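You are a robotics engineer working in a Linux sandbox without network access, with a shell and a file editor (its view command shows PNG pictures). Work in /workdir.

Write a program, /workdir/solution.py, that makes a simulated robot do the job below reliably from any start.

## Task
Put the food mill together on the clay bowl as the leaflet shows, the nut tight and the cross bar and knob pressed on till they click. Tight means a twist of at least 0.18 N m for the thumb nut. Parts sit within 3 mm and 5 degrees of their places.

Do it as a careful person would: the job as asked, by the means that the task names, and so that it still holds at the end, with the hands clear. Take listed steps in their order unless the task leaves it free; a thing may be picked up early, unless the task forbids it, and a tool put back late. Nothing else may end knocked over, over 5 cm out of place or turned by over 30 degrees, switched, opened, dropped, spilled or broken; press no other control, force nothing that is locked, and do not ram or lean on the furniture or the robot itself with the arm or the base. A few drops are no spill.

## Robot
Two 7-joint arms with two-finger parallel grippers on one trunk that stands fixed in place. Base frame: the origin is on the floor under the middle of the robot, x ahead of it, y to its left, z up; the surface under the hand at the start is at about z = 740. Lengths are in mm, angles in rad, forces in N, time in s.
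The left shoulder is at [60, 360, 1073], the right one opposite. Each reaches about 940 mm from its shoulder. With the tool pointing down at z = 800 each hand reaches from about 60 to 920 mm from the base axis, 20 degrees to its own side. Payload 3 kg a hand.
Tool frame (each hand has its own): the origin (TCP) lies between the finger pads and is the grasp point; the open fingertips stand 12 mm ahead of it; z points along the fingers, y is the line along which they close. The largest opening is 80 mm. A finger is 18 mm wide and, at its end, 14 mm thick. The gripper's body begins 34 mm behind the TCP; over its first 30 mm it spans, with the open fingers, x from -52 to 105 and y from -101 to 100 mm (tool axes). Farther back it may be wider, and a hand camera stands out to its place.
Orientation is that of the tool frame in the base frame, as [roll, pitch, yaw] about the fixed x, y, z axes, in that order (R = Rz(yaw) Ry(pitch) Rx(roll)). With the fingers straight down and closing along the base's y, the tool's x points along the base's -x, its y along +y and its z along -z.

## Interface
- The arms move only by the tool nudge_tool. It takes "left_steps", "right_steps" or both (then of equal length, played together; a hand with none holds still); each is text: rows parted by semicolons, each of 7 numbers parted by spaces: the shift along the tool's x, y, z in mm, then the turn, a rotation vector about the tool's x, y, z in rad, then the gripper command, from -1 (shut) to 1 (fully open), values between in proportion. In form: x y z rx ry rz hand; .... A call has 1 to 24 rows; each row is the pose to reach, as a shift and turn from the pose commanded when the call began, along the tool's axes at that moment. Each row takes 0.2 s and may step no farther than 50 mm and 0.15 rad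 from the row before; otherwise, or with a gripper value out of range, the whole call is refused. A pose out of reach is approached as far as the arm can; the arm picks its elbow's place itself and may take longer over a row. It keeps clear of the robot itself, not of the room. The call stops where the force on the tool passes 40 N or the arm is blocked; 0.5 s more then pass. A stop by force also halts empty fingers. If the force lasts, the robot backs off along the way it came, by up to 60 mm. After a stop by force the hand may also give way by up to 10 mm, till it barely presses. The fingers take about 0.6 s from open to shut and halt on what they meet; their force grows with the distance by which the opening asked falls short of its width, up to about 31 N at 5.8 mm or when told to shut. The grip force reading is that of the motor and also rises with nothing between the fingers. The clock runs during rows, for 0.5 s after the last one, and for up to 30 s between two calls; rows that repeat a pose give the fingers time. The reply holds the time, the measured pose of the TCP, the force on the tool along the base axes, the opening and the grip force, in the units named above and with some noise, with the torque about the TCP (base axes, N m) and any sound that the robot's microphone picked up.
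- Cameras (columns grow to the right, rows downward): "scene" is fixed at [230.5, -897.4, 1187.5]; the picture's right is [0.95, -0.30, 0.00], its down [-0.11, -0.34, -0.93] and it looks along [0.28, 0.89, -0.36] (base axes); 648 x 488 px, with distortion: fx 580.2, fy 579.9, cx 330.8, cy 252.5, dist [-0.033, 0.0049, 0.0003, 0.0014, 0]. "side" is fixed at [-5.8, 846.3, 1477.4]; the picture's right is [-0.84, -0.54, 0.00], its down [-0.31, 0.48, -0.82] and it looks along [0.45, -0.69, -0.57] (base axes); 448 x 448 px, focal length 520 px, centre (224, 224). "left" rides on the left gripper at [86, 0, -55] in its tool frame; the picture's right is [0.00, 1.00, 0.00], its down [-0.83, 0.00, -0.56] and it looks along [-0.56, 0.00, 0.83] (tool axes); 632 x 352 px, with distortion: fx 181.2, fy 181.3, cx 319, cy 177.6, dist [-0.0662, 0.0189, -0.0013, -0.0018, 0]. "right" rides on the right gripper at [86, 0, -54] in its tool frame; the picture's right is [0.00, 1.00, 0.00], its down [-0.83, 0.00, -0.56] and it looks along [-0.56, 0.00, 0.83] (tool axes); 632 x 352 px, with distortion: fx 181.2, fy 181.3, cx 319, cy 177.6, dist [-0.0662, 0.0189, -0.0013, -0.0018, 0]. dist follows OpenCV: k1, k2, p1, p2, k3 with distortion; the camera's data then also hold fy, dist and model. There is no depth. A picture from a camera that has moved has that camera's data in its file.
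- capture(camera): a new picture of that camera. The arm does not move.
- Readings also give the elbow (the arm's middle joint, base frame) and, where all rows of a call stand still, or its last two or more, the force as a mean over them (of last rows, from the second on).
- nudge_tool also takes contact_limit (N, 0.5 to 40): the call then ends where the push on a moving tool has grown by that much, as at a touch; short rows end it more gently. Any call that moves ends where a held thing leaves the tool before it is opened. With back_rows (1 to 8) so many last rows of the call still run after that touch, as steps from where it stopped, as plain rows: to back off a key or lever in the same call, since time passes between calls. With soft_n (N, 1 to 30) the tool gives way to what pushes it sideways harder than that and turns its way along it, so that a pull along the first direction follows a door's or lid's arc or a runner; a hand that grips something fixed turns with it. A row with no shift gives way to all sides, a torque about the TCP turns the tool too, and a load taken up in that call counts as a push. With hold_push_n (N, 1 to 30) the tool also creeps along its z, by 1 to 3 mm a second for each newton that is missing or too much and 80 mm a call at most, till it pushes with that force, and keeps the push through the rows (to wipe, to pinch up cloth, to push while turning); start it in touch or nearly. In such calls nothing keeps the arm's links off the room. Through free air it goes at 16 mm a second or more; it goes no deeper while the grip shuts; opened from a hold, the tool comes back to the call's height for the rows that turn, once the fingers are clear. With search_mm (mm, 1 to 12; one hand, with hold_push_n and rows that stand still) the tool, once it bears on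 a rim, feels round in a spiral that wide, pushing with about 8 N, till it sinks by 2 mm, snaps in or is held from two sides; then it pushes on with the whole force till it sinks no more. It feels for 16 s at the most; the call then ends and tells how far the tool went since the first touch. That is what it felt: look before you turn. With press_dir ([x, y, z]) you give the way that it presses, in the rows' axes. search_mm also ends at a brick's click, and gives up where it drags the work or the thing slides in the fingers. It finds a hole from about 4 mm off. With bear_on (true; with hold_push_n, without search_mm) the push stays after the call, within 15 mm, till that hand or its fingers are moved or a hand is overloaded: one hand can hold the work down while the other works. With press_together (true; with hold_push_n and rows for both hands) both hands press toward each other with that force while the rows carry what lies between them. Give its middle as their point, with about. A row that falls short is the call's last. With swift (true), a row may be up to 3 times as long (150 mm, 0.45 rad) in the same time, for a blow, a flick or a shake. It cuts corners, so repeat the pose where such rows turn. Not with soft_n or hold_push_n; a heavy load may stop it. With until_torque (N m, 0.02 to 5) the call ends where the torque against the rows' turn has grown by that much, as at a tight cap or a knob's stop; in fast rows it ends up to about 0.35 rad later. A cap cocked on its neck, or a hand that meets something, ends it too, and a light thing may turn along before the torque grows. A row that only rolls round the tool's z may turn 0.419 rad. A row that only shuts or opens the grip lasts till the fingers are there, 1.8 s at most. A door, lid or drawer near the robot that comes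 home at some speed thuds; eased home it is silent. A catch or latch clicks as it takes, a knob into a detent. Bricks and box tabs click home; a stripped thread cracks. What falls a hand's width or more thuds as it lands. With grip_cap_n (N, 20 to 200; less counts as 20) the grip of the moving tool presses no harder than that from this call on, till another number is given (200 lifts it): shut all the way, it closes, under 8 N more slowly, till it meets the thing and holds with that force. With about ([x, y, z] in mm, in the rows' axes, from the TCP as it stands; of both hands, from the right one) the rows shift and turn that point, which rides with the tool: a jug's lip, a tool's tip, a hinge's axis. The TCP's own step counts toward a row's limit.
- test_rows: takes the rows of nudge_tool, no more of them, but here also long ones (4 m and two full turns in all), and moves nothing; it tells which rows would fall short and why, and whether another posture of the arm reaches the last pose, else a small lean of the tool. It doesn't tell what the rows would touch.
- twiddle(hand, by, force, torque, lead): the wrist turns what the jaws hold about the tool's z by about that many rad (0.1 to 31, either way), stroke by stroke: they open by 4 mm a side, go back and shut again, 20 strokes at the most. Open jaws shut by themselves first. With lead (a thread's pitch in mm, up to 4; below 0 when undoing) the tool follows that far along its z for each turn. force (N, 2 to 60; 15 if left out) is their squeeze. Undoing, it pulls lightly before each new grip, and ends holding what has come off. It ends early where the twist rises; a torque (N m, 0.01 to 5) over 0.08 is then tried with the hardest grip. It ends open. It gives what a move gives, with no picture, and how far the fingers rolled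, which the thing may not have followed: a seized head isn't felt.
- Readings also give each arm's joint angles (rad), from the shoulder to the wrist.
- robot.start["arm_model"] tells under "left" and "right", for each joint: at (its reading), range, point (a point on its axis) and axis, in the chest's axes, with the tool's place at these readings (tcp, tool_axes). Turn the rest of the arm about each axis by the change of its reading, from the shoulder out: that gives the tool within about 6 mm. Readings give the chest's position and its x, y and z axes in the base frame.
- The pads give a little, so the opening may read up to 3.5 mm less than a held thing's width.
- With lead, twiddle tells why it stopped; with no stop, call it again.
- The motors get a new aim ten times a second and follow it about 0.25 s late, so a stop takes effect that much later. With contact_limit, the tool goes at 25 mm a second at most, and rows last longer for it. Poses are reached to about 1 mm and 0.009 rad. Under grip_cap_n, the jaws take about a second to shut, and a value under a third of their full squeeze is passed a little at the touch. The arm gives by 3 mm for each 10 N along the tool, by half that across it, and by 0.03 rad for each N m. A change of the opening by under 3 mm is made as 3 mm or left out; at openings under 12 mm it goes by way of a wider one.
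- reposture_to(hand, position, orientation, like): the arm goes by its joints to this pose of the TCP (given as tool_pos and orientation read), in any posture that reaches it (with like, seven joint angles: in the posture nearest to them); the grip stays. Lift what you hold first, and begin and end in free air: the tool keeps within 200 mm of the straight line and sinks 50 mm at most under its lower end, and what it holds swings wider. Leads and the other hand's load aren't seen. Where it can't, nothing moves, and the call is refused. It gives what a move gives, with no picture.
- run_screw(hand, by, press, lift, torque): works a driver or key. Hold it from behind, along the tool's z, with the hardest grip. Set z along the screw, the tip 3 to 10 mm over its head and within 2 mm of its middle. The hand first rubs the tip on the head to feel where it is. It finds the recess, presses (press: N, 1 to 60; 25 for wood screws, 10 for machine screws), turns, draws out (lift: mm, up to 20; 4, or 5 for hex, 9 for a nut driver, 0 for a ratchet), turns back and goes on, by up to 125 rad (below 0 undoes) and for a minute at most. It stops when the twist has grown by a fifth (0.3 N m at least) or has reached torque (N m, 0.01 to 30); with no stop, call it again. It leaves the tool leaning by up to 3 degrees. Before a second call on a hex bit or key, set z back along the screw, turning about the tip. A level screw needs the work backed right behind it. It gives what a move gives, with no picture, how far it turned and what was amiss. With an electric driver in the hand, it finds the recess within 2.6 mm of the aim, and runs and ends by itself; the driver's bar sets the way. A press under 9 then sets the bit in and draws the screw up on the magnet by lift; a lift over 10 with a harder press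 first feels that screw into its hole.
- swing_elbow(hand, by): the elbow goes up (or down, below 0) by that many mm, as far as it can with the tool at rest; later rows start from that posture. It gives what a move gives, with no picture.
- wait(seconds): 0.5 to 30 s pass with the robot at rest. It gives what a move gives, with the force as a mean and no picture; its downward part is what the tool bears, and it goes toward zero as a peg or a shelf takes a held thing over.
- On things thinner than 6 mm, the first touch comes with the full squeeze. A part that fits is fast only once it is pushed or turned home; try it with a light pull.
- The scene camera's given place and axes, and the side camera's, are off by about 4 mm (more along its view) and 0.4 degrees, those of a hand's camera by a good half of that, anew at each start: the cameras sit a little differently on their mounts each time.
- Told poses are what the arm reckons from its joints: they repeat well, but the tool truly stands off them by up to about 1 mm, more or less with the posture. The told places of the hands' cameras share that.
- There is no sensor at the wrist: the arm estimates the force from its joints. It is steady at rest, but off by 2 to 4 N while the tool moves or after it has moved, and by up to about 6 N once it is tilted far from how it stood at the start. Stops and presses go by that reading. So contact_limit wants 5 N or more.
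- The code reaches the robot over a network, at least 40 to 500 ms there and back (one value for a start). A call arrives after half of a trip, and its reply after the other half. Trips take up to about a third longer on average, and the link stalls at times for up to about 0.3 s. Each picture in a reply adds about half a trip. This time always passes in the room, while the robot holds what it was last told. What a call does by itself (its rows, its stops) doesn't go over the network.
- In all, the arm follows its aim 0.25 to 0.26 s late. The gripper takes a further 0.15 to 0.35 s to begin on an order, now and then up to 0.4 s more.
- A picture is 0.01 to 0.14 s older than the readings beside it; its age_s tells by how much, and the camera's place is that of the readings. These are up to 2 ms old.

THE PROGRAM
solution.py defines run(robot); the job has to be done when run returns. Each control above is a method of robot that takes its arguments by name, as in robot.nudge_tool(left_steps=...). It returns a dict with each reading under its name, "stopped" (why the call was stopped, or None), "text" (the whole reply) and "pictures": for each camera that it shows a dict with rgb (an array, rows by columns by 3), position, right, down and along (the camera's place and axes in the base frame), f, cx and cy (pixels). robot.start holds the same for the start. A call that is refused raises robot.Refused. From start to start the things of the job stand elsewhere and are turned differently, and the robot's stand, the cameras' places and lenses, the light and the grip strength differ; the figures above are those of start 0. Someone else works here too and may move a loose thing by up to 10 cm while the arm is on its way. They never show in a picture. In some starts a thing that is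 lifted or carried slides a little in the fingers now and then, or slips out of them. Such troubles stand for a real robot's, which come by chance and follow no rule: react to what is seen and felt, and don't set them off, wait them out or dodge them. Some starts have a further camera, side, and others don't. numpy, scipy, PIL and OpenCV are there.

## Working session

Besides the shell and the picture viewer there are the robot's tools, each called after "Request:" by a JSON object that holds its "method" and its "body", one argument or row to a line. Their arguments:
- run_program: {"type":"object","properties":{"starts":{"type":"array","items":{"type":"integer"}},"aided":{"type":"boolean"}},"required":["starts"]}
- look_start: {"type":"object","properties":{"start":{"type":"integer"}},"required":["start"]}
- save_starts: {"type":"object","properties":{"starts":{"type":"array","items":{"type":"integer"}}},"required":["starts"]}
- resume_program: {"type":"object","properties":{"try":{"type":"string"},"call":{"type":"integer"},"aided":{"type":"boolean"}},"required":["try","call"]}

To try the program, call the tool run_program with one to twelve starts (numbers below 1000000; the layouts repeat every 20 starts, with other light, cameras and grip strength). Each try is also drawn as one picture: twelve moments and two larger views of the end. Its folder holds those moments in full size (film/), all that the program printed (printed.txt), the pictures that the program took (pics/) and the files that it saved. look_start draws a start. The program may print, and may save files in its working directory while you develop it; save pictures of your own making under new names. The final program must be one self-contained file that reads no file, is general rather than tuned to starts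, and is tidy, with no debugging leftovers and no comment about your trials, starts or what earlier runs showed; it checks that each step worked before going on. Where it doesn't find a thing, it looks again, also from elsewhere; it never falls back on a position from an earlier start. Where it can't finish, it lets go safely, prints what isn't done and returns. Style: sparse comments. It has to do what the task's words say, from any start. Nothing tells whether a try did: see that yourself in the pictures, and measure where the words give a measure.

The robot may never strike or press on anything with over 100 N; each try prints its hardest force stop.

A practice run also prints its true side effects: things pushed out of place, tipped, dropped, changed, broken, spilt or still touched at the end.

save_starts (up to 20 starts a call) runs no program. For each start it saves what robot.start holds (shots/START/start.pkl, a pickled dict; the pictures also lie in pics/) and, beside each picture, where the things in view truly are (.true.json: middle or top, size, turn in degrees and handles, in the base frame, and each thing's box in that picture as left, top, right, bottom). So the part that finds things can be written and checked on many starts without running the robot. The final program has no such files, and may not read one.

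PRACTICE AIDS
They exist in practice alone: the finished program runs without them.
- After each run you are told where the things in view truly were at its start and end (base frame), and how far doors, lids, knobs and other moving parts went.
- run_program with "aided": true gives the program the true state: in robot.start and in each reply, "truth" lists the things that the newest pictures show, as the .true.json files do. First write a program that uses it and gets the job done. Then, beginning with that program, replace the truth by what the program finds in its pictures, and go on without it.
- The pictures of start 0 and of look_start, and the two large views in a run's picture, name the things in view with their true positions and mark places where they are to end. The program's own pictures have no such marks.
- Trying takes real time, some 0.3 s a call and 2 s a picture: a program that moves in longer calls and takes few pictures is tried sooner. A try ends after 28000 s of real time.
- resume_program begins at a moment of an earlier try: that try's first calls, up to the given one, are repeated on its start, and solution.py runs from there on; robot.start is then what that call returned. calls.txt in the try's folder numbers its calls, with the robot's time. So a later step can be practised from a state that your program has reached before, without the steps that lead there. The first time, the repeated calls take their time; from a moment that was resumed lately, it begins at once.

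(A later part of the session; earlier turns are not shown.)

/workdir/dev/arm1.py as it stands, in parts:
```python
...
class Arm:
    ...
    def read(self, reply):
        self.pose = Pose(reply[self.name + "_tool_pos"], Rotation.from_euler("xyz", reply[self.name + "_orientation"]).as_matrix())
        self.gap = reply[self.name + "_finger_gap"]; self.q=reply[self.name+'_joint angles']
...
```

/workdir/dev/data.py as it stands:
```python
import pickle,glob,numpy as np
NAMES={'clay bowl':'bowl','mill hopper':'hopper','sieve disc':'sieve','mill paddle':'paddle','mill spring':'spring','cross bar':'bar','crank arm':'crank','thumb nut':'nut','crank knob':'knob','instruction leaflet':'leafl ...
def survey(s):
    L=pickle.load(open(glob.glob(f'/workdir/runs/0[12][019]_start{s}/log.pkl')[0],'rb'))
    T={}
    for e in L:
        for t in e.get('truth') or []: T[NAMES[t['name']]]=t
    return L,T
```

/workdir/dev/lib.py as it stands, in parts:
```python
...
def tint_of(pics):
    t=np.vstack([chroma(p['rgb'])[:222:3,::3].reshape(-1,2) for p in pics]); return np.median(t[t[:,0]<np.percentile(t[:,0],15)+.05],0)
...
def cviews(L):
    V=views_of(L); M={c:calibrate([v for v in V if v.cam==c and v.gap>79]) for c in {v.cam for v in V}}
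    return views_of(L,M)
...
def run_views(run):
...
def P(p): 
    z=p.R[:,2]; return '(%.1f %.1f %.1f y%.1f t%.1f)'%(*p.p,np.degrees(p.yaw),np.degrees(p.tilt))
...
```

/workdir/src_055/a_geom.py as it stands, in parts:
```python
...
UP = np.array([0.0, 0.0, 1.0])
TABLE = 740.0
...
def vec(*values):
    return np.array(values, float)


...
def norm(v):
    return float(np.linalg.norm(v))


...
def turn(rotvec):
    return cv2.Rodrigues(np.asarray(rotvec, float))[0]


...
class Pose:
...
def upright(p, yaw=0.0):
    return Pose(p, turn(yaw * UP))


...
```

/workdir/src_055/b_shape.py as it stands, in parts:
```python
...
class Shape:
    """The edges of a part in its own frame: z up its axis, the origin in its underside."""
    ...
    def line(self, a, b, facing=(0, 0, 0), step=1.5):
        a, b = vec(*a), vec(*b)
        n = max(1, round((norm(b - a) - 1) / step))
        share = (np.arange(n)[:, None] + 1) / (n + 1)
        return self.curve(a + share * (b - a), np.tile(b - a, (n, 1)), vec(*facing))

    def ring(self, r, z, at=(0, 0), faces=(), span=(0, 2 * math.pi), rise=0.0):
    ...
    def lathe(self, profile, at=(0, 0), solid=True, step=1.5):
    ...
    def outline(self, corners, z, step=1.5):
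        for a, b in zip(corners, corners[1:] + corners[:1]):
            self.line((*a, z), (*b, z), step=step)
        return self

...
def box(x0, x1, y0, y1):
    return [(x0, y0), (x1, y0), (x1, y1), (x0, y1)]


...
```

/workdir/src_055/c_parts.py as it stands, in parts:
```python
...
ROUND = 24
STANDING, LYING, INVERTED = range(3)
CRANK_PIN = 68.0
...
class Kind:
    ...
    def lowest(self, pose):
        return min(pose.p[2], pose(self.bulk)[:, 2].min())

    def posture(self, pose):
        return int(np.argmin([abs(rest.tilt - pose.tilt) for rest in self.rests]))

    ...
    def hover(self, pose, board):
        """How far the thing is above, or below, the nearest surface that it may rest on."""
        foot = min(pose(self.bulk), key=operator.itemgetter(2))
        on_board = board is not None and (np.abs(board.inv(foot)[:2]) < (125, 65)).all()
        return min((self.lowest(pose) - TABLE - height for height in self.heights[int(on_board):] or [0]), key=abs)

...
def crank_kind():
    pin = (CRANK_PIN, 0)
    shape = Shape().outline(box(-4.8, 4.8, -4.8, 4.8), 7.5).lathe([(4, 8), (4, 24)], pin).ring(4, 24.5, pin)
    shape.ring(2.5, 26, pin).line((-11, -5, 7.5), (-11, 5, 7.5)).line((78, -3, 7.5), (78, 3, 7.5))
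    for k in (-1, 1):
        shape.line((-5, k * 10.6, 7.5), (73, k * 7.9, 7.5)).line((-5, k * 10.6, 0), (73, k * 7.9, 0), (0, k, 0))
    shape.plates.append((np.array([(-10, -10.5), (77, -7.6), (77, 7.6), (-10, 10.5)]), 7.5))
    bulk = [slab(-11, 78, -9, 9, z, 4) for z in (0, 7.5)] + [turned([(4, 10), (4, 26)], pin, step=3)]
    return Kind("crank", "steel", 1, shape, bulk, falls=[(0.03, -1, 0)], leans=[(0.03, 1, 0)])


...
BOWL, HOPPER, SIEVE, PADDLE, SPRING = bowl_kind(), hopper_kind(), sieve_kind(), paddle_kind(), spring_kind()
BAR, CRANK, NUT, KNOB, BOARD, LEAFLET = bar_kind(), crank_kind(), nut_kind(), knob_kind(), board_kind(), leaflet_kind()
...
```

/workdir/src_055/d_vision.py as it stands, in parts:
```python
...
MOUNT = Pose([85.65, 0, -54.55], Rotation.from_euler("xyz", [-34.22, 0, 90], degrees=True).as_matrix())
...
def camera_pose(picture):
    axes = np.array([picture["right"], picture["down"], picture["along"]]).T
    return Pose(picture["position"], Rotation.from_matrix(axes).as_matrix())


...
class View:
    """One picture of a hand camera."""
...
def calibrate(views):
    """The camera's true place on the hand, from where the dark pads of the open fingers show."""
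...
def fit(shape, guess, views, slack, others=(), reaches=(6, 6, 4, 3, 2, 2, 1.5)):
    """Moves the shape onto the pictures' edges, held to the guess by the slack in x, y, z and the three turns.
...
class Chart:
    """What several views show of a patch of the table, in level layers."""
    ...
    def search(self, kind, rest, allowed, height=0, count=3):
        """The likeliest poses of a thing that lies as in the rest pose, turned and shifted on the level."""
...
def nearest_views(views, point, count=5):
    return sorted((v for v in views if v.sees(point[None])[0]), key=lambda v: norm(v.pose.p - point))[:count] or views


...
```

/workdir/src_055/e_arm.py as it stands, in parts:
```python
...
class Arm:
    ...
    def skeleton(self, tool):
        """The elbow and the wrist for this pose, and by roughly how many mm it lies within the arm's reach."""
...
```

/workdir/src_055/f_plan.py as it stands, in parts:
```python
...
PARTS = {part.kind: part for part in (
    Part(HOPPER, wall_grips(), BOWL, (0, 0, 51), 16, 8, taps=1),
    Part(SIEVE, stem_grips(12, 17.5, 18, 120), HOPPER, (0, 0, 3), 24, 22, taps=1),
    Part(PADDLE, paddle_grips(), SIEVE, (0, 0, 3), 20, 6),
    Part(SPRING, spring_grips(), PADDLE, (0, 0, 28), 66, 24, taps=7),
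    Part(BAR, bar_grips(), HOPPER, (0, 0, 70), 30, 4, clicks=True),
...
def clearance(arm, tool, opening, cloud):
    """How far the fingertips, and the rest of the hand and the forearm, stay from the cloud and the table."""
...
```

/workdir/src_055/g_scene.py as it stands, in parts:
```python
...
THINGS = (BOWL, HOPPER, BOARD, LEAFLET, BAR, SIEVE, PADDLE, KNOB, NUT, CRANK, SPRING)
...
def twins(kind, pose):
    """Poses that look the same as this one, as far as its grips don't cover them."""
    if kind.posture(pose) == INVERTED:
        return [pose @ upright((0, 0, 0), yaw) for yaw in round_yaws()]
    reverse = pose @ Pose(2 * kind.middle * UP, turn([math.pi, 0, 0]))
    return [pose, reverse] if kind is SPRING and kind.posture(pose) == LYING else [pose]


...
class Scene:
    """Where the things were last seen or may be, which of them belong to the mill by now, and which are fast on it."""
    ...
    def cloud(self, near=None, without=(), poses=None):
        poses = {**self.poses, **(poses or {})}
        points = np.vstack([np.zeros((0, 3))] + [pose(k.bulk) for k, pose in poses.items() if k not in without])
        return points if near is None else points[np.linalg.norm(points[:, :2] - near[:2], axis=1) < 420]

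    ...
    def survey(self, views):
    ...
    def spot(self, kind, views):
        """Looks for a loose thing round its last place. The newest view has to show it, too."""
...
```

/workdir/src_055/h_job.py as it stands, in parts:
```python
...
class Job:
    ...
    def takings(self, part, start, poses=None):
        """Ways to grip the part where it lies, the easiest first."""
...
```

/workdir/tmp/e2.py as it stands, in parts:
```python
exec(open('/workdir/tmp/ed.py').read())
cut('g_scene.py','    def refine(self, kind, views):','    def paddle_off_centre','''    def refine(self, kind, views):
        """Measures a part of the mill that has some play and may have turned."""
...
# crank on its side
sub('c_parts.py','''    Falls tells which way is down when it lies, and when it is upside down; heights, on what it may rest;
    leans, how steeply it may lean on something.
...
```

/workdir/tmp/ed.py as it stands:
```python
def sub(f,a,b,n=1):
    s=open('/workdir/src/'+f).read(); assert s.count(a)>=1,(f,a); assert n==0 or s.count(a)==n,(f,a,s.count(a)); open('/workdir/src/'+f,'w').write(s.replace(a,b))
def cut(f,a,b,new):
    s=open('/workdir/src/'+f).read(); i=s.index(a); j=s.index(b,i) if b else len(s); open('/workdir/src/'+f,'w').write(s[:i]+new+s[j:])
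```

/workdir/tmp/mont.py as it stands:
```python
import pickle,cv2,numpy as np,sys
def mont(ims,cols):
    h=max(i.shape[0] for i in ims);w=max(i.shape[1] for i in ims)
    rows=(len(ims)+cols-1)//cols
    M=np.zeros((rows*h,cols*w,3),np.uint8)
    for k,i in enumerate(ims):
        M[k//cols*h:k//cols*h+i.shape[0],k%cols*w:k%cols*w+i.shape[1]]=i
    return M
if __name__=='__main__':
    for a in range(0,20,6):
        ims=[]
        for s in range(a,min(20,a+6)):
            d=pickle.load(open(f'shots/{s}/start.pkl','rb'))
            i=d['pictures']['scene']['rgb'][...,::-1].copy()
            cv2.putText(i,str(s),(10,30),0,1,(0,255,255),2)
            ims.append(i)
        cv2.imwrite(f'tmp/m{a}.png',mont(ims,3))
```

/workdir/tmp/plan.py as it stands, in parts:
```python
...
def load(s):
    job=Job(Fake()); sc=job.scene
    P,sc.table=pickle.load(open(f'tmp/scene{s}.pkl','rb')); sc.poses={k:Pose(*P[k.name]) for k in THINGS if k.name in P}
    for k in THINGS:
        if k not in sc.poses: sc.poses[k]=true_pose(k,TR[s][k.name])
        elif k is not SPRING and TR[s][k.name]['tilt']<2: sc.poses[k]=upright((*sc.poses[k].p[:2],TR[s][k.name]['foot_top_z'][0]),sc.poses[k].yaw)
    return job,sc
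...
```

View /workdir/tmp/a.png

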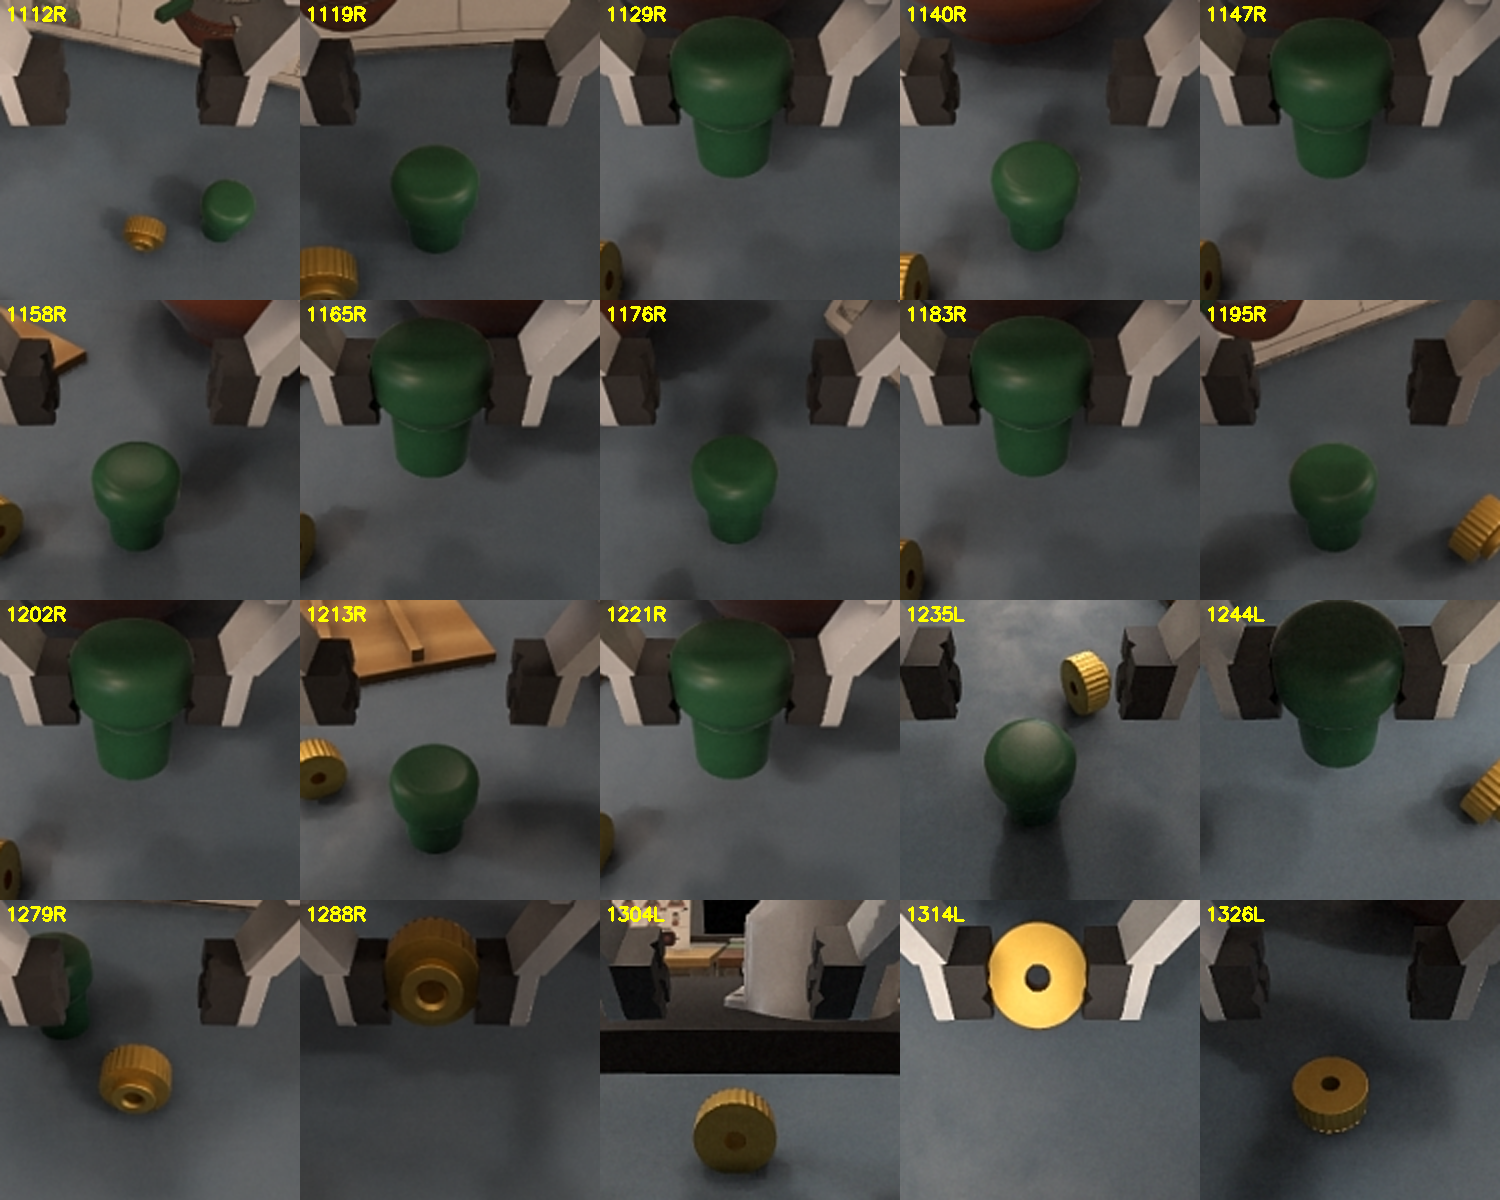

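```bash
cd /workdir && cp -r src src_056 && cp solution.py solution_056.py && cat src/b_shape.py && cat runs/056_start111/pics/901_left.json && sed -n 60,90p dev/lib.py && cat tmp/ed.py tmp/det.py; nproc
```

```text
# ---------------------------------------------------------------- edge models

class Shape:
    """The edges of a part in its own frame: z up its axis, the origin in its underside."""

    def __init__(self):
        self.points, self.tangents, self.facing, self.averted = np.zeros((4, 0, 3))
        self.bands = np.zeros((0, 5))
        self.discs = np.zeros((0, 4))
        self.plates = []
        self.wells = []

    def curve(self, points, tangents, facing=0.0, averted=0.0):
        """An edge that shows where one face looks at the eye and the other away from it."""
        self.points = np.vstack([self.points, points])
        self.tangents = np.vstack([self.tangents, unit(tangents)])
        self.facing = np.vstack([self.facing, facing * np.ones_like(points)])
        self.averted = np.vstack([self.averted, averted * np.ones_like(points)])
        return self

    def line(self, a, b, facing=(0, 0, 0), step=1.5):
        a, b = vec(*a), vec(*b)
        n = max(1, round((norm(b - a) - 1) / step))
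        share = (np.arange(n)[:, None] + 1) / (n + 1)
        return self.curve(a + share * (b - a), np.tile(b - a, (n, 1)), vec(*facing))

    def ring(self, r, z, at=(0, 0), faces=(), span=(0, 2 * math.pi), rise=0.0):
        n = max(4, int(np.clip(4 * round(r), 20, 140) * (span[1] - span[0]) / 2 / math.pi))
        share = (np.arange(n) + 0.5) / n
        a = span[0] + share * (span[1] - span[0])
        radial = np.c_[np.cos(a), np.sin(a), np.zeros(n)]
        along = np.cross(UP, radial) * r * (span[1] - span[0]) + rise * UP
        normals = [out * radial + up * UP for out, up in faces]
        return self.curve(vec(*at, z) + r * radial + np.outer(share * rise, UP), along, *normals)

    def lathe(self, profile, at=(0, 0), solid=True, step=1.5):
        for (r0, z0), (r1, z1) in zip(profile, profile[1:]):
            if z1 > z0:
                n = max(1, round((z1 - z0) / step))
                share = (np.arange(n) + 0.5) / n
                rows = np.c_[np.tile(at, (n, 1)), r0 + share * (r1 - r0), z0 + share * (z1 - z0)]
                self.bands = np.vstack([self.bands, np.c_[rows, np.full(n, (r1 - r0) / (z1 - z0))]])
                if solid:
                    self.discs = np.vstack([self.discs, rows, [*at, r0, z0], [*at, r1, z1]])
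        return self

    def rounded(self, profile):
        """A turned body of which nothing but the outline shows."""
        faces = [(0, -1)] + [(z1 - z0, r0 - r1) for (r0, z0), (r1, z1) in zip(profile, profile[1:])] + [(0, 1)]
        for (r, z), below, above in zip(profile, faces, faces[1:]):
            if below[0] * above[1] > below[1] * above[0]:
                self.ring(r, z, faces=(below, above)).ring(r, z, faces=(above, below))
        return self.lathe(profile)

    def outline(self, corners, z, step=1.5):
        for a, b in zip(corners, corners[1:] + corners[:1]):
            self.line((*a, z), (*b, z), step=step)
        return self

    def plate(self, corners, z0, z1, step=1.5):
        """A convex plate; its corners run anticlockwise."""
        self.outline(corners, z1, step)
        for a, b in zip(corners, corners[1:] + corners[:1]):
            self.line((*a, z0), (*b, z0), unit(vec(b[1] - a[1], a[0] - b[0], 0)), step)
        self.plates.append((np.array(corners, float), z1))
        return self

    def hides(self, points, eye):
        rays = eye - points
        rise = np.where(np.abs(rays[:, 2]) < 1e-3, 1e-3, rays[:, 2])

        def crossing(z):
            share = (z - points[:, 2, None]) / rise[:, None]
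            between = (share * np.abs(rise[:, None]) > 0.4) & (share < 1)
            return points[:, None, :2] + share[..., None] * rays[:, None, :2], between

        xy, between = crossing(self.discs[:, 3])
        hidden = (between & (((xy - self.discs[:, :2]) ** 2).sum(2) < (self.discs[:, 2] - 0.25) ** 2)).any(1)
        for corners, z in self.plates:
            xy, between = crossing(z)
            side, off = unit(np.roll(corners, -1, 0) - corners), xy - corners
            hidden |= between[:, 0] & (side[:, 0] * off[..., 1] - side[:, 1] * off[..., 0] > -0.3).all(1)
        for r_in, r_out, z in self.wells:
            xy, between = crossing(z)
            inside = np.hypot(points[:, 0], points[:, 1]) < r_in
            reach = np.linalg.norm(xy[:, 0], axis=1)
            hidden |= between[:, 0] & np.where(inside, reach > r_in - 1, reach < r_out + 1)
        return hidden

    def edges(self, eye):
        """Points and tangents of all edges as seen from the eye, and which of them show."""
        at, r, z, slope = self.bands[:, :2], *self.bands[:, 2:].T
        to_eye = eye[:2] - at
        cosine = (r + slope * (eye[2] - z)) / np.maximum(np.linalg.norm(to_eye, axis=1), 1e-6)
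        points, tangents = [self.points], [self.tangents]
        shown = [(((eye - self.points) * self.facing).sum(1) >= 0) & (((eye - self.points) * self.averted).sum(1) <= 0)]
        for side in (-1, 1):
            a = np.arctan2(to_eye[:, 1], to_eye[:, 0]) + side * np.arccos(np.clip(cosine, -1, 1))
            points.append(np.c_[at[:, 0] + r * np.cos(a), at[:, 1] + r * np.sin(a), z])
            tangents.append(unit(np.cross(np.c_[np.cos(a), np.sin(a), -slope], eye - points[-1])))
            shown.append(np.abs(cosine) < 0.98)
        points = np.vstack(points)
        return points, np.vstack(tangents), np.hstack(shown) & ~self.hides(points, eye)


def box(x0, x1, y0, y1):
    return [(x0, y0), (x1, y0), (x1, y1), (x0, y1)]


def slab(x0, x1, y0, y1, z, step=5):
    """Points on a level rectangle."""
    xs, ys = (np.linspace(a, b, math.ceil((b - a) / step) + 1) for a, b in ((x0, x1), (y0, y1)))
    return np.array(list(itertools.product(xs, ys, [z])))


def turned(profile, at=(0, 0), step=5):
    """Points on a turned surface."""
    line = np.vstack([np.linspace(a, b, math.ceil(math.dist(a, b) / step) + 1) for a, b in zip(profile, profile[1:])])
    return np.array([vec(*at, z) + r * level(a) for r, z in line
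                     for a in np.linspace(0, 2 * math.pi, math.ceil(7 * r / step) + 2)[1:]])
{"position": [449.4, 300.9, 814.7], "right": [0.4711, -0.8802, -0.0571], "down": [-0.4395, -0.2905, 0.85], "along": [-0.7648, -0.3753, -0.5237], "f": 181.2, "cx": 319.0, "cy": 177.6, "fy": 181.3, "dist": [-0.0662, 0.0189, -0.0013, -0.0018, 0], "model": "radial", "age_s": 0.091}        class Lazy(dict):
            def __missing__(s,k,e=e,m=m,b=b,t=t):
                s['v']=View(e['pic'],(camera_pose(e['pic'])@MOUNT.inv).moved(-b),Pose(m,MOUNT.R),e['gap'],t); return s['v']
        d=Lazy(e); d['T']={NAMES[t['name']]:t for t in e.get('truth') or []}; out.append(d)
    return out
def pic_views(run):
    """views by call number, rebuilt from pics/ and log.txt"""
    import json,re,functools
    from PIL import Image
    d=f'/workdir/runs/{run}'
    calls=[int(l.split()[0]) for l in open(d+'/calls.txt') if l.strip().endswith('capture')]
    files=[f for f in sorted(glob.glob(d+'/pics/*.png')) if not f.split('/')[-1].startswith('000')]
    rows=[(int(m[1]),m[2],vec(*map(float,m[3].split())),float(m[4])) for m in re.finditer(r'\. +[\d.]+ #(\d+) (\w) n\d+ \(([-\d. ]+) y.*? gap ([\d.]+)',open(d+'/log.txt').read())]
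    E={}
    for n,f in zip(calls,files):
        cam=f.split('_')[-1][:-4]; r=[r for r in rows if r[0]<n and r[1]==cam[0]][-1]
        E[n]=dict(cam=cam,f=f,p=r[2],gap=r[3],pic=json.load(open(f[:-3]+'json')))
    def full(e): return {**e['pic'],'rgb':np.array(Image.open(e['f']).convert('RGB'))}
    cal={}
    for cam in ('left','right'):
        S=[e for e in E.values() if e['cam']==cam][:5]
        bias=np.median([(camera_pose(e['pic'])@MOUNT.inv).p-e['p'] for e in S],0); tint=tint_of([full(e) for e in S])
        mk=lambda e,m,bias=bias,tint=tint: View(full(e),(camera_pose(e['pic'])@MOUNT.inv).moved(-bias),m,e['gap'],tint)
        cal[cam]=(mk,calibrate([mk(e,MOUNT) for e in S]))
    return functools.cache(lambda n: cal[E[n]['cam']][0](E[n],cal[E[n]['cam']][1])),list(E)
def note(*a): pass
def P(p): 
    z=p.R[:,2]; return '(%.1f %.1f %.1f y%.1f t%.1f)'%(*p.p,np.degrees(p.yaw),np.degrees(p.tilt))
def save(ims,n=3,f='tmp/a.png'):
    ims=list(ims); ims+=[0*ims[0]]*(-len(ims)%n); cv2.imwrite(f,np.vstack([np.hstack(ims[i:i+n]) for i in range(0,len(ims),n)]))
def sub(f,a,b,n=1):
    s=open('/workdir/src/'+f).read(); assert s.count(a)>=1,(f,a); assert n==0 or s.count(a)==n,(f,a,s.count(a)); open('/workdir/src/'+f,'w').write(s.replace(a,b))
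def cut(f,a,b,new):
    s=open('/workdir/src/'+f).read(); i=s.index(a); j=s.index(b,i) if b else len(s); open('/workdir/src/'+f,'w').write(s[:i]+new+s[j:])
exec(open('dev/lib.py').read())
def note(tag,k,r,p): R[k]=(r,p)
for s in map(int,sys.argv[1:]):
    L,T=survey(s); t0=time.process_time(); V=cviews(L); R={}
    sc=Scene(); sc.survey(V); out=''
    pickle.dump(({k.name:(p.p,p.R) for k,p in sc.poses.items()},sc.table),open(f'tmp/scene{s-20}.pkl','wb'))
    for k in THINGS:
        r,q=R[k]
        e=q(k.middle)-T[k.name]['centre']; dy=np.degrees(wrap(q.yaw-np.radians(T[k.name]['yaw']),2*np.pi/k.turns))
        if r<0.7 or q.tilt>.05 or norm(e[:2])>4 or (k.turns<24 and abs(dy)>3) or k is SPRING: out+=f" {k.name[:3]} {r:.2f} {norm(e[:2]):.0f},{e[2]:.0f}"+(f",{dy:.0f}" if k.turns<24 else '')+(f" t{np.degrees(q.tilt):.0f}/{T[k.name]['tilt']}" if q.tilt>.05 else '')+'|'
    print(s,'%.0fs'%(time.process_time()-t0),out,flush=True)
2
```

```bash
cd /workdir
cat >> dev/lib.py <<'E'
def raw_views(run):
    """views by picture number of a run without a log"""
    import json,functools
    from PIL import Image
    F={int(f.split('/')[-1].split('_')[0]):f for f in glob.glob(f'/workdir/runs/{run}/pics/*.png') if not f.split('/')[-1].startswith('000')}
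    cam=lambda n:F[n].split('_')[-1][:-4]
    full=lambda n:{**json.load(open(F[n][:-3]+'json')),'rgb':np.array(Image.open(F[n]).convert('RGB'))}
    cal={}
    for c in ('left','right'):
        S=[full(n) for n in sorted(F) if cam(n)==c][:5]; tint=tint_of(S)
        cal[c]=(tint,calibrate([View(p,camera_pose(p)@MOUNT.inv,MOUNT,80,tint) for p in S]))
    def view(n,gap=80):
        p=full(n); t,m=cal[cam(n)]; return View(p,camera_pose(p)@MOUNT.inv,m,gap,t)
    return view,sorted(F)
class FakeRobot: pass
def fake_job():
    r=FakeRobot(); r.start=pickle.load(open('/workdir/shots/0/start.pkl','rb')); j=Job(r); j.first_in_reach=lambda part,options: min(options,key=first) if options else None
    return j
E
cat > tmp/q1.py <<'E'
exec(open('dev/lib.py').read())
view,N=raw_views('056_start111'); job=fake_job(); sc=job.scene
sc.survey([view(n) for n in N[:10]])
print({k.name:P(p) for k,p in sc.poses.items()})
mill={BOWL: upright(sc.poses[BOWL].p, math.pi/2)}
for kind,part in PARTS.items():
    mill[kind]=mill[part.base]@part.seat
for k in (HOPPER,SIEVE,PADDLE,SPRING,BAR): sc.poses[k]=mill[k]
sc.mill=[BOWL,HOPPER,SIEVE,PADDLE,SPRING,BAR]; sc.hopper_yaw=math.pi/2
pickle.dump(({k.name:(p.p,p.R) for k,p in sc.poses.items()},sc.table),open('tmp/scene111.pkl','wb'))
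def note(tag,*a):
    if tag=='search': print('  rating %.2f'%a[1],P(a[2]),'low %.1f'%(CRANK.lowest(a[2])-TABLE),end=' ')
for ns in ((863,865,867),(872,874,876),(897,899,901),(908,910,912),(928,930,932),(956,958,960),(985,987,989),(1016,1018,1020)):
    V=[view(n,24) for n in ns]; t=V[-1].tool; sc.poses[CRANK]=upright((*t.p[:2],TABLE))
    ok=sc.spot(CRANK,V); q=sc.poses[CRANK]
    T=job.takings(PARTS[CRANK],q)
    print(ns,ok,np.round(q.R[2],2),[(round(o.cost,1),o.arm.name[0],o.grip.leaves) for o in T if o.grip.leaves==0])
    for g in PARTS[CRANK].grips[-4:]:
        tool=q@g.pose; print('      ',np.round(clearance(job.arms[0],tool,g.opening,sc.cloud(tool.p)),1),[round(a.skeleton(tool)[2]) for a in job.arms],'%.2f'%tool.R[2,2],end='')
    print()
E
python3 tmp/q1.py
```

```text
{'bowl': '(508.8 87.7 741.0 y0.1 t0.5)', 'hopper': '(648.7 377.7 740.6 y144.5 t0.3)', 'board': '(397.9 -173.4 741.4 y-87.2 t0.5)', 'leaflet': '(806.7 -143.0 741.5 y-83.2 t0.3)', 'bar': '(437.1 -150.7 755.8 y92.6 t0.2)', 'sieve': '(403.8 305.8 740.1 y0.0 t0.5)', 'paddle': '(578.3 -94.8 741.5 y83.9 t0.1)', 'knob': '(574.1 -190.2 741.1 y0.0 t0.1)', 'nut': '(363.4 -414.4 740.8 y-0.0 t0.1)', 'crank': '(270.5 -51.5 740.8 y-86.6 t0.3)', 'spring': '(457.9 -376.0 740.0 y-0.0 t0.0)'}
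  rating 0.75 (330.0 245.8 751.1 y59.8 t89.7) low -0.1 (863, 865, 867) True [-0.03 -1.    0.  ] []
       [ -34.6 -285.7] [-333, -263] 0.91       [-0.2  7.8] [-92, -9] -0.72       [ 1.2 18.4] [-42, 6] -0.91       [ -30.3 -264. ] [-321, -274] 0.71
  rating 0.72 (334.1 251.2 750.4 y59.8 t89.7) low -0.8 (872, 874, 876) True [-0.03 -1.    0.  ] []
       [ -35.3 -286.1] [-332, -269] 0.91       [-1.   7.1] [-87, -5] -0.72       [ 0.5 17.7] [-39, 10] -0.91       [ -31.  -263.9] [-320, -273] 0.71
  rating 0.77 (308.5 302.9 750.3 y-60.7 t90.5) low -0.5 (897, 899, 901) True [-0.02 -1.   -0.01] []
       [ -35.1 -251.3] [-378, -295] 0.92       [-0.8  6.3] [138, -34] -0.71       [ 0.6 15.8] [72, 37] -0.91       [ -31.  -230.8] [-424, -332] 0.72
  rating 0.84 (307.8 303.3 750.5 y-60.2 t89.5) low -0.6 (908, 910, 912) True [-0.03 -1.    0.01] []
       [ -35.  -250.4] [-380, -297] 0.91       [-0.7  7.6] [134, -31] -0.72       [ 0.8 16.5] [69, 40] -0.91       [ -30.6 -228.7] [-426, -334] 0.71
  rating 0.78 (373.3 168.9 750.2 y149.7 t89.5) low -0.8 (928, 930, 932) True [-0.03 -1.    0.01] []
       [ -35.1 -250.4] [-381, -208] 0.91       [-0.8  7.5] [37, 3] -0.72       [ 0.7 18.2] [0, 82] -0.91       [ -30.7 -228.7] [-426, -164] 0.71
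  rating 0.73 (369.1 188.8 750.2 y179.9 t90.4) low -1.0 (956, 958, 960) True [-0.03 -1.   -0.01] []
       [ -35.8 -252. ] [-385, -219] 0.91       [-1.4  5.8] [109, -3] -0.71       [ 0.  13.9] [-39, 75] -0.91       [ -31.6 -231.4] [-429, -178] 0.72
  rating 0.77 (362.2 309.4 750.4 y-150.3 t90.5) low -0.4 (985, 987, 989) True [-0.02 -1.   -0.01] []
       [ -35.  -251.1] [-404, -227] 0.91       [-0.7  0. ] [99, -36] -0.71       [ 0.7 16.4] [-8, 114] -0.91       [ -30.9 -230.6] [-446, -199] 0.72
  rating 0.54 (306.4 293.0 751.3 y-33.7 t90.0) low 0.2 (1016, 1018, 1020) True [-0.03  1.    0.  ] [(np.float64(2.0), 'r', 0), (np.float64(4.2), 'r', 0), (np.float64(5.7), 'l', 0)]
       [ 2.8 16.4] [7, 89] -0.91       [ -28.1 -224.6] [-401, -156] 0.72       [ -32.4 -247.4] [-361, -201] 0.91       [1.3 9.1] [32, 23] -0.72
```

```bash
cd /workdir && cat > tmp/e1.py <<'E'
exec(open('tmp/ed.py').read())
sub('b_shape.py','''    def line(self, a, b, facing=(0, 0, 0), step=1.5):''','''    def line(self, a, b, facing=(0, 0, 0), step=1.5, averted=(0, 0, 0)):''')
sub('b_shape.py','''np.tile(b - a, (n, 1)), vec(*facing))''','''np.tile(b - a, (n, 1)), vec(*facing), vec(*averted))''')
sub('b_shape.py','''    def outline(self, corners, z, step=1.5):''','''    def outline(self, corners, z, step=1.5, facing=(0, 0, 0)):''')
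sub('b_shape.py','''self.line((*a, z), (*b, z), step=step)''','''self.line((*a, z), (*b, z), facing, step)''')
cut('c_parts.py','    shape = Shape().outline(box(-4.8','    shape.plates.append((np.array([(-10','''    shape = Shape().lathe([(4, 8), (4, 24)], pin).ring(4, 24.5, pin).ring(2.5, 26, pin)
    for z, face in ((7.5, UP), (0, -UP)):
        shape.outline(box(-4.8, 4.8, -4.8, 4.8), z, facing=face)
        shape.line((-11, -5, z), (-11, 5, z), face).line((78, -3, z), (78, 3, z), face)
        for k in (-1, 1):
            shape.line((-5, k * 10.6, z), (73, k * 7.9, z), face)
            shape.line((-5, k * 10.6, 7.5 - z), (73, k * 7.9, 7.5 - z), (0, k, 0), averted=-face)
''')
sub('c_parts.py','falls=[(0.03, -1, 0)], leans','falls=[(0.03, -1, 0), (-0.221, 0, 0.975)], leans')
sub('g_scene.py','''    if kind.posture(pose) == INVERTED:
''','''    if kind.posture(pose) == INVERTED and kind.turns == ROUND:
''')
E
python3 tmp/e1.py
cat > tmp/q2.py <<'E'
exec(open('dev/lib.py').read())
view,N=raw_views('056_start111'); job=fake_job(); sc=job.scene
PO,sc.table=pickle.load(open('tmp/scene111.pkl','rb')); sc.poses={k:Pose(*PO[k.name]) for k in THINGS}
sc.mill=[BOWL,HOPPER,SIEVE,PADDLE,SPRING,BAR]; sc.hopper_yaw=math.pi/2
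def note(tag,*a):
    if tag=='search' and a[0] is CRANK: print('  rating %.2f'%a[1],P(a[2]),'low %.1f'%(CRANK.lowest(a[2])-TABLE),end=' ')
_judge=judge; J=[]
def judge(kind,*a,**k):
    r=_judge(kind,*a,**k)
    if kind is CRANK: J.append((r[0],CRANK.posture(r[1])))
    return r
def best(): 
    s=[round(max([r for r,p in J if p==q],default=0),2) for q in range(3)]; J.clear(); return np.array(s)
for ns in ((327,329,331),(343,345,347),(356,358,360),(368,371,373),(463,465,467),(472,474,476),(605,607,610),(745,747,749),(801,803,805),(842,844,846),(863,865,867),(897,899,901),(1016,1018,1020),(1062,1064,1066)):
    V=[view(n,31) for n in ns]; t=V[-1].tool; sc.poses[CRANK]=upright((*t.p[:2],TABLE))
    ok=sc.spot(CRANK,V); print(ns,ok,best())
for a,b in ((434,463),(574,605),(713,745),(768,801),(805,842)):
    sc.survey([view(n) for n in N if a<n<b]); print(a,best())
E
python3 tmp/q2.py
```

```text
  rating 1.03 (270.9 -51.6 739.9 y-86.6 t0.1) low -0.2 (327, 329, 331) True [1.12 0.46 0.93]
  rating 1.07 (292.8 -37.3 750.1 y83.8 t167.1) low -0.9 (343, 345, 347) True [0.91 0.56 1.08]
  rating 1.04 (292.8 -37.1 749.6 y80.4 t166.6) low -0.9 (356, 358, 360) True [0.82 0.42 1.11]
  rating 1.05 (293.0 -37.1 750.5 y82.8 t167.1) low -0.4 (368, 371, 373) True [0.89 0.52 1.13]
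  rating 1.07 (307.8 296.1 750.0 y151.4 t166.9) low -0.7 (463, 465, 467) True [0.94 0.56 1.29]
  rating 1.11 (306.7 297.1 751.6 y150.2 t166.8) low 0.9 (472, 474, 476) True [0.9  0.46 1.14]
  rating 1.14 (305.2 290.9 750.9 y163.8 t166.7) low 0.4 (605, 607, 610) True [0.93 0.46 1.21]
  rating 0.89 (306.2 289.0 750.0 y169.0 t166.9) low -0.8 (745, 747, 749) True [0.57 0.37 0.9 ]
  rating 1.06 (306.5 287.8 750.7 y173.5 t167.1) low -0.4 (801, 803, 805) True [0.95 0.61 1.11]
  rating 1.01 (307.9 287.7 750.9 y166.3 t167.0) low -0.0 (842, 844, 846) True [0.86 0.5  1.16]
  rating 0.78 (329.7 245.4 751.2 y59.6 t89.7) low 0.2 (863, 865, 867) True [0.3  0.88 0.61]
  rating 0.77 (315.4 306.3 750.4 y-63.6 t89.4) low -0.5 (897, 899, 901) True [0.55 0.78 0.25]
  rating 0.66 (300.7 286.1 750.5 y-30.5 t90.4) low 0.2 (1016, 1018, 1020) True [0.46 0.67 0.35]
  rating 1.06 (320.5 256.6 740.1 y71.2 t0.1) low 0.1 (1062, 1064, 1066) True [1.06 0.55 1.14]
  rating 0.78 (308.2 296.8 751.2 y152.6 t167.2) low 0.1 434 [0.51 0.65 0.79]
  rating 0.76 (306.4 291.1 751.0 y164.3 t167.1) low -0.1 574 [0.53 0.64 0.77]
  rating 0.79 (306.1 290.3 751.1 y167.2 t167.1) low 0.0 713 [0.52 0.65 0.8 ]
  rating 0.78 (308.0 289.1 750.8 y168.1 t166.9) low -0.0 768 [0.51 0.65 0.79]
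  rating 0.79 (307.9 289.0 751.1 y169.5 t166.8) low 0.4 805 [0.53 0.65 0.8 ]
```

```bash
cd /workdir && ls runs/*/log.pkl | sed 's/runs.//; s/.log.pkl//' | tr '\n' ' '; df -h . | tail -1; cat dev/data.py; cat > tmp/q3.py <<'E'
exec(open('dev/lib.py').read())
_judge=judge; J=[]; B=[None]
def judge(kind,guess,views,slack,*a,**k):
    r,p=_judge(kind,guess,views,slack,*a,**k)
    if kind is CRANK and not k:
        h=kind.hover(p,B[0]); hc=0.06*(guess.tilt>.04) if slack is kind.slack else .06+.06*(guess.tilt>.6)
        J.append((r-hc-0.03*np.clip(h-1,0,3)-0.06*np.clip(-h-1.5,0,3),CRANK.posture(p)))
    return r,p
def best(): 
    s=[round(max([r for r,p in J if p==q],default=0),2) for q in range(3)]; J.clear(); return np.array(s)
for s in range(20+int(sys.argv[1]),40,2):
    L,T=survey(s); V=cviews(L); sc=Scene(); PO,sc.table=pickle.load(open(f'tmp/scene{s-20}.pkl','rb'))
    sc.poses={k:Pose(*PO[k.name]) for k in THINGS if k.name in PO and k is not CRANK}; B[0]=sc.poses.get(BOARD)
    sure,q=sc.search(CRANK,Chart(V,(150,-700),(1150,800)),[k for k in THINGS[:9] if k in sc.poses])
    print(s,sure,best(),P(q),'err %.1f'%norm((q(CRANK.middle)-T['crank']['centre'])[:2]),T['crank']['tilt'],flush=True)
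E
(python3 tmp/q3.py 0 > tmp/o1.txt & python3 tmp/q3.py 1 > tmp/o2.txt; wait); sort tmp/o1.txt tmp/o2.txt
```

```text
003_start0 004_start0 005_start11 006_start11 007_start11 008_start11 009_start11 010_start11 011_start11 012_start11 013_start11 014_start11 015_start11 016_start11 017_start11 018_start11 019_start20 019_start21 019_start22 019_start23 019_start24 019_start25 020_start26 020_start27 020_start28 020_start29 020_start30 020_start31 020_start32 020_start33 020_start34 020_start35 020_start36 020_start37 021_start38 021_start39 023_start11 023_start12 023_start16 023_start8 026_start0 026_start1 026_start11 026_start12 026_start16 026_start4 026_start8 030_start1 030_start24 030_start26 030_start33 031_start0 031_start16 031_start26 031_start33 031_start35 032_start26 032_start42 032_start46 032_start47 032_start57 033_start42 033_start44 033_start49 033_start55 033_start57 037_start43 037_start45 037_start48 037_start50 037_start51 038_start52 038_start53 038_start54 038_start58 038_start59 039_start54 039_start60 039_start61 039_start62 039_start64 041_start65 041_start66 041_start67 041_start68 042_start70 042_start71 042_start72 042_start73 042_start74 043_start75 043_start76 043_start77 043_start78 043_start79 048_start80 048_start81 048_start82 048_start83 048_start84 050_start114 050_start85 050_start86 050_start87 050_start88 051_start56 051_start63 051_start69 051_start90 051_start91 052_start92 052_start93 052_start94 052_start95 052_start96 053_start56 053_start63 053_start97 053_start98 053_start99 054_start56 054_start61 054_start68 054_start72 054_start78 /dev/vda        252G   12G   70G  15% /
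import pickle,glob,numpy as np
NAMES={'clay bowl':'bowl','mill hopper':'hopper','sieve disc':'sieve','mill paddle':'paddle','mill spring':'spring','cross bar':'bar','crank arm':'crank','thumb nut':'nut','crank knob':'knob','instruction leaflet':'leaflet','wide drying board':'board'}
def survey(s):
    L=pickle.load(open(glob.glob(f'/workdir/runs/0[12][019]_start{s}/log.pkl')[0],'rb'))
    T={}
    for e in L:
        for t in e.get('truth') or []: T[NAMES[t['name']]]=t
    return L,T
20 True [1.01 0.46 0.85] (654.6 -57.8 740.4 y-76.6 t0.5) err 1.8 0
21 True [0.95 0.35 0.69] (269.7 224.5 739.5 y-26.2 t0.1) err 2.3 0
22 True [0.71 0.45 0.46] (678.1 -53.8 739.6 y95.3 t0.4) err 1.8 0
23 True [1.01 0.39 0.77] (492.4 202.2 739.7 y11.0 t0.1) err 0.8 0
24 True [0.88 0.43 0.64] (660.2 -315.8 740.7 y171.0 t0.0) err 1.0 0
25 True [0.95 0.54 0.78] (357.0 -184.7 755.1 y104.8 t0.2) err 1.4 0
26 True [0.85 0.27 0.59] (655.3 -124.3 739.1 y-23.0 t0.1) err 1.6 0
27 True [0.83 0.48 0.65] (456.6 -187.5 742.1 y39.5 t7.4) err 1.3 7
28 True [0.81 0.33 0.47] (318.8 108.1 739.1 y-0.6 t0.3) err 1.3 0
29 True [0.85 0.41 0.65] (382.5 -159.7 748.6 y27.3 t8.6) err 1.5 8
30 True [0.78 0.42 0.72] (374.6 103.7 739.7 y48.4 t0.5) err 3.0 0
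31 True [0.95 0.49 0.67] (269.9 -52.1 739.1 y-86.9 t0.4) err 0.5 0
32 True [0.81 0.51 0.62] (342.3 -40.3 746.7 y44.3 t0.5) err 1.7 0
33 True [0.8  0.58 0.62] (382.7 -81.8 748.6 y-67.4 t0.4) err 5.7 0
34 True [0.87 0.55 0.77] (448.0 -268.5 748.6 y-122.4 t10.5) err 2.2 9
35 True [0.9  0.54 0.94] (567.1 -388.8 750.3 y162.9 t167.4) err 3.3 12
36 True [1.02 0.4  0.78] (452.4 -441.5 739.3 y-8.9 t0.2) err 1.5 0
37 True [0.93 0.5  0.57] (512.4 -260.6 739.2 y-170.2 t0.3) err 0.7 0
38 True [0.91 0.48 0.73] (599.4 -243.0 741.6 y-106.7 t0.3) err 1.6 0
39 True [0.95 0.46 0.73] (678.9 -334.7 740.7 y120.9 t0.2) err 1.6 0
```

```bash
cd /workdir && cat > tmp/q4.py <<'E'
exec(open('dev/lib.py').read())
PIN=Shape().lathe([(4,10),(4,24)],(CRANK_PIN,0)).ring(4,24.5,(CRANK_PIN,0)).ring(2.5,26,(CRANK_PIN,0))
FL=Pose((0,0,7.5),turn([math.pi,0,0]))
_judge=judge; J=[]; B=[None]
def judge(kind,guess,views,slack,*a,**k):
    r,p=_judge(kind,guess,views,slack,*a,**k)
    if kind is CRANK and not k:
        h=kind.hover(p,B[0]); hc=0.06*(guess.tilt>.04) if slack is kind.slack else .06+.06*(guess.tilt>.6)
        J.append((r-hc-0.03*np.clip(h-1,0,3)-0.06*np.clip(-h-1.5,0,3),CRANK.posture(p),p))
    return r,p
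def best(V): 
    b=[max([j for j in J if j[1]==q],key=first,default=(0,q,None)) for q in (0,2)]; J.clear()
    up=b[0][2] if b[0][0]>b[1][0] else b[1][2]@FL
    V=nearest_views(V,up(CRANK.middle)); up=fit(CRANK.shape,up,V,(2,2,2,.05,.05,.03),reaches=(3,2,1.5))[1]
    s=fit(PIN,up,V,(.5,.5,.5,.01,.01,.01),(),(2,1.5))[0]
    return 'up %.2f inv %.2f pin %.2f'%(b[0][0],b[1][0],s)
if sys.argv[1]=='0':
    view,N=raw_views('056_start111'); sc=Scene()
    PO,sc.table=pickle.load(open('tmp/scene111.pkl','rb')); sc.poses={k:Pose(*PO[k.name]) for k in THINGS}; B[0]=sc.poses[BOARD]
    sc.mill=[BOWL,HOPPER,SIEVE,PADDLE,SPRING,BAR]; sc.hopper_yaw=math.pi/2
    for ns in ((327,329,331),(343,345,347),(356,358,360),(368,371,373),(463,465,467),(472,474,476),(605,607,610),(745,747,749),(801,803,805),(842,844,846),(1062,1064,1066)):
        V=[view(n,31) for n in ns]; t=V[-1].tool; sc.poses[CRANK]=upright((*t.p[:2],TABLE))
        ok=sc.spot(CRANK,V); print(ns,ok,best(V))
    for a,b in ((434,463),(713,745)):
        V=[view(n) for n in N if a<n<b]; sc.survey(V); print(a,best(V))
    for s in (35,34,30,29,27,22,25):
        L,T=survey(s); V=cviews(L); sc=Scene(); PO,sc.table=pickle.load(open(f'tmp/scene{s-20}.pkl','rb'))
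        sc.poses={k:Pose(*PO[k.name]) for k in THINGS if k.name in PO and k is not CRANK}; B[0]=sc.poses.get(BOARD)
        sure,q=sc.search(CRANK,Chart(V,(150,-700),(1150,800)),[k for k in THINGS[:9] if k in sc.poses]); print(s,best(V),flush=True)
else:
    for run in '031_start35 033_start55 052_start95 052_start94 052_start92 052_start93 050_start114 050_start87 033_start49 032_start47 037_start45 037_start50 039_start62 039_start54 048_start82'.split():
        E=run_views(run); S=int(run.split('start')[1])%20
        L=pickle.load(open(f'runs/{run}/log.pkl','rb'))
        ns=[e['n'] for e in L if e['tag']=='note' and e['a'][:2]==['search','crank']]
        for n in ns[:4]:
            es=[e for e in E if e['n']<=n][-3:]
            if es[-1]['p'][2]>1000 or 'crank' not in es[-1]['T']: continue
            V=[e['v'] for e in es]; T=es[-1]['T']['crank']; sc=Scene(); PO,sc.table=pickle.load(open(f'tmp/scene{S}.pkl','rb'))
            sc.poses={BOARD:Pose(*PO['board'])}; B[0]=sc.poses[BOARD]; sc.poses[CRANK]=upright((*T['centre'][:2],TABLE))
            ok=sc.spot(CRANK,V); print(run,n,ok,T['tilt'],best(V),flush=True)
E
(python3 tmp/q4.py 0 > tmp/o1.txt 2>&1 & python3 tmp/q4.py 1 > tmp/o2.txt 2>&1; wait); cat tmp/o1.txt tmp/o2.txt
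```

```text
(327, 329, 331) True up 1.03 inv 0.63 pin 0.52
(343, 345, 347) True up 0.85 inv 1.01 pin 0.07
(356, 358, 360) True up 0.76 inv 0.98 pin 0.07
(368, 371, 373) True up 0.83 inv 0.99 pin 0.14
(463, 465, 467) True up 0.88 inv 1.01 pin 0.14
(472, 474, 476) True up 0.84 inv 1.05 pin 0.01
(605, 607, 610) True up 0.87 inv 1.08 pin 0.02
(745, 747, 749) True up 0.46 inv 0.83 pin 0.04
(801, 803, 805) True up 0.89 inv 1.00 pin 0.04
(842, 844, 846) True up 0.80 inv 0.95 pin 0.06
(1062, 1064, 1066) True up 1.06 inv 0.84 pin 0.39
434 up 0.51 inv 0.72 pin 0.03
713 up 0.52 inv 0.74 pin 0.05
35 up 0.90 inv 0.94 pin 0.38
34 up 0.87 inv 0.77 pin 0.38
30 up 0.78 inv 0.72 pin 0.42
29 up 0.85 inv 0.65 pin 0.31
27 up 0.83 inv 0.65 pin 0.32
22 up 0.71 inv 0.46 pin 0.22
25 up 0.95 inv 0.78 pin 0.29
031_start35 182 True 12 up 0.83 inv 0.98 pin 0.35
033_start55 208 True 12 up 0.83 inv 0.94 pin 0.17
052_start95 210 True 12 up 0.85 inv 0.95 pin 0.42
052_start94 209 True 9 up 0.92 inv 0.82 pin 0.50
052_start92 261 True 0 up 1.03 inv 0.79 pin 0.54
052_start93 201 True 0 up 1.01 inv 0.79 pin 0.39
050_start114 244 True 9 up 0.97 inv 0.82 pin 0.52
050_start87 314 True 7 up 0.91 inv 0.81 pin 0.47
050_start87 323 True 7 up 0.92 inv 0.77 pin 0.38
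050_start87 339 True 90 up 0.43 inv 0.47 pin 0.08
033_start49 209 True 8 up 0.96 inv 0.83 pin 0.32
032_start47 270 True 7 up 0.82 inv 0.80 pin 0.29
032_start47 279 True 7 up 0.84 inv 0.70 pin 0.24
037_start45 200 True 0 up 1.09 inv 0.89 pin 0.53
037_start50 232 True 0 up 1.03 inv 0.81 pin 0.45
039_start62 30 True 0 up 0.68 inv 0.53 pin 0.19
039_start62 252 True 0 up 1.01 inv 0.78 pin 0.49
048_start82 30 True 0 up 0.92 inv 0.85 pin 0.32
048_start82 43 True 0 up 0.97 inv 0.77 pin 0.22
048_start82 51 True 0 up 0.92 inv 0.86 pin 0.35
```

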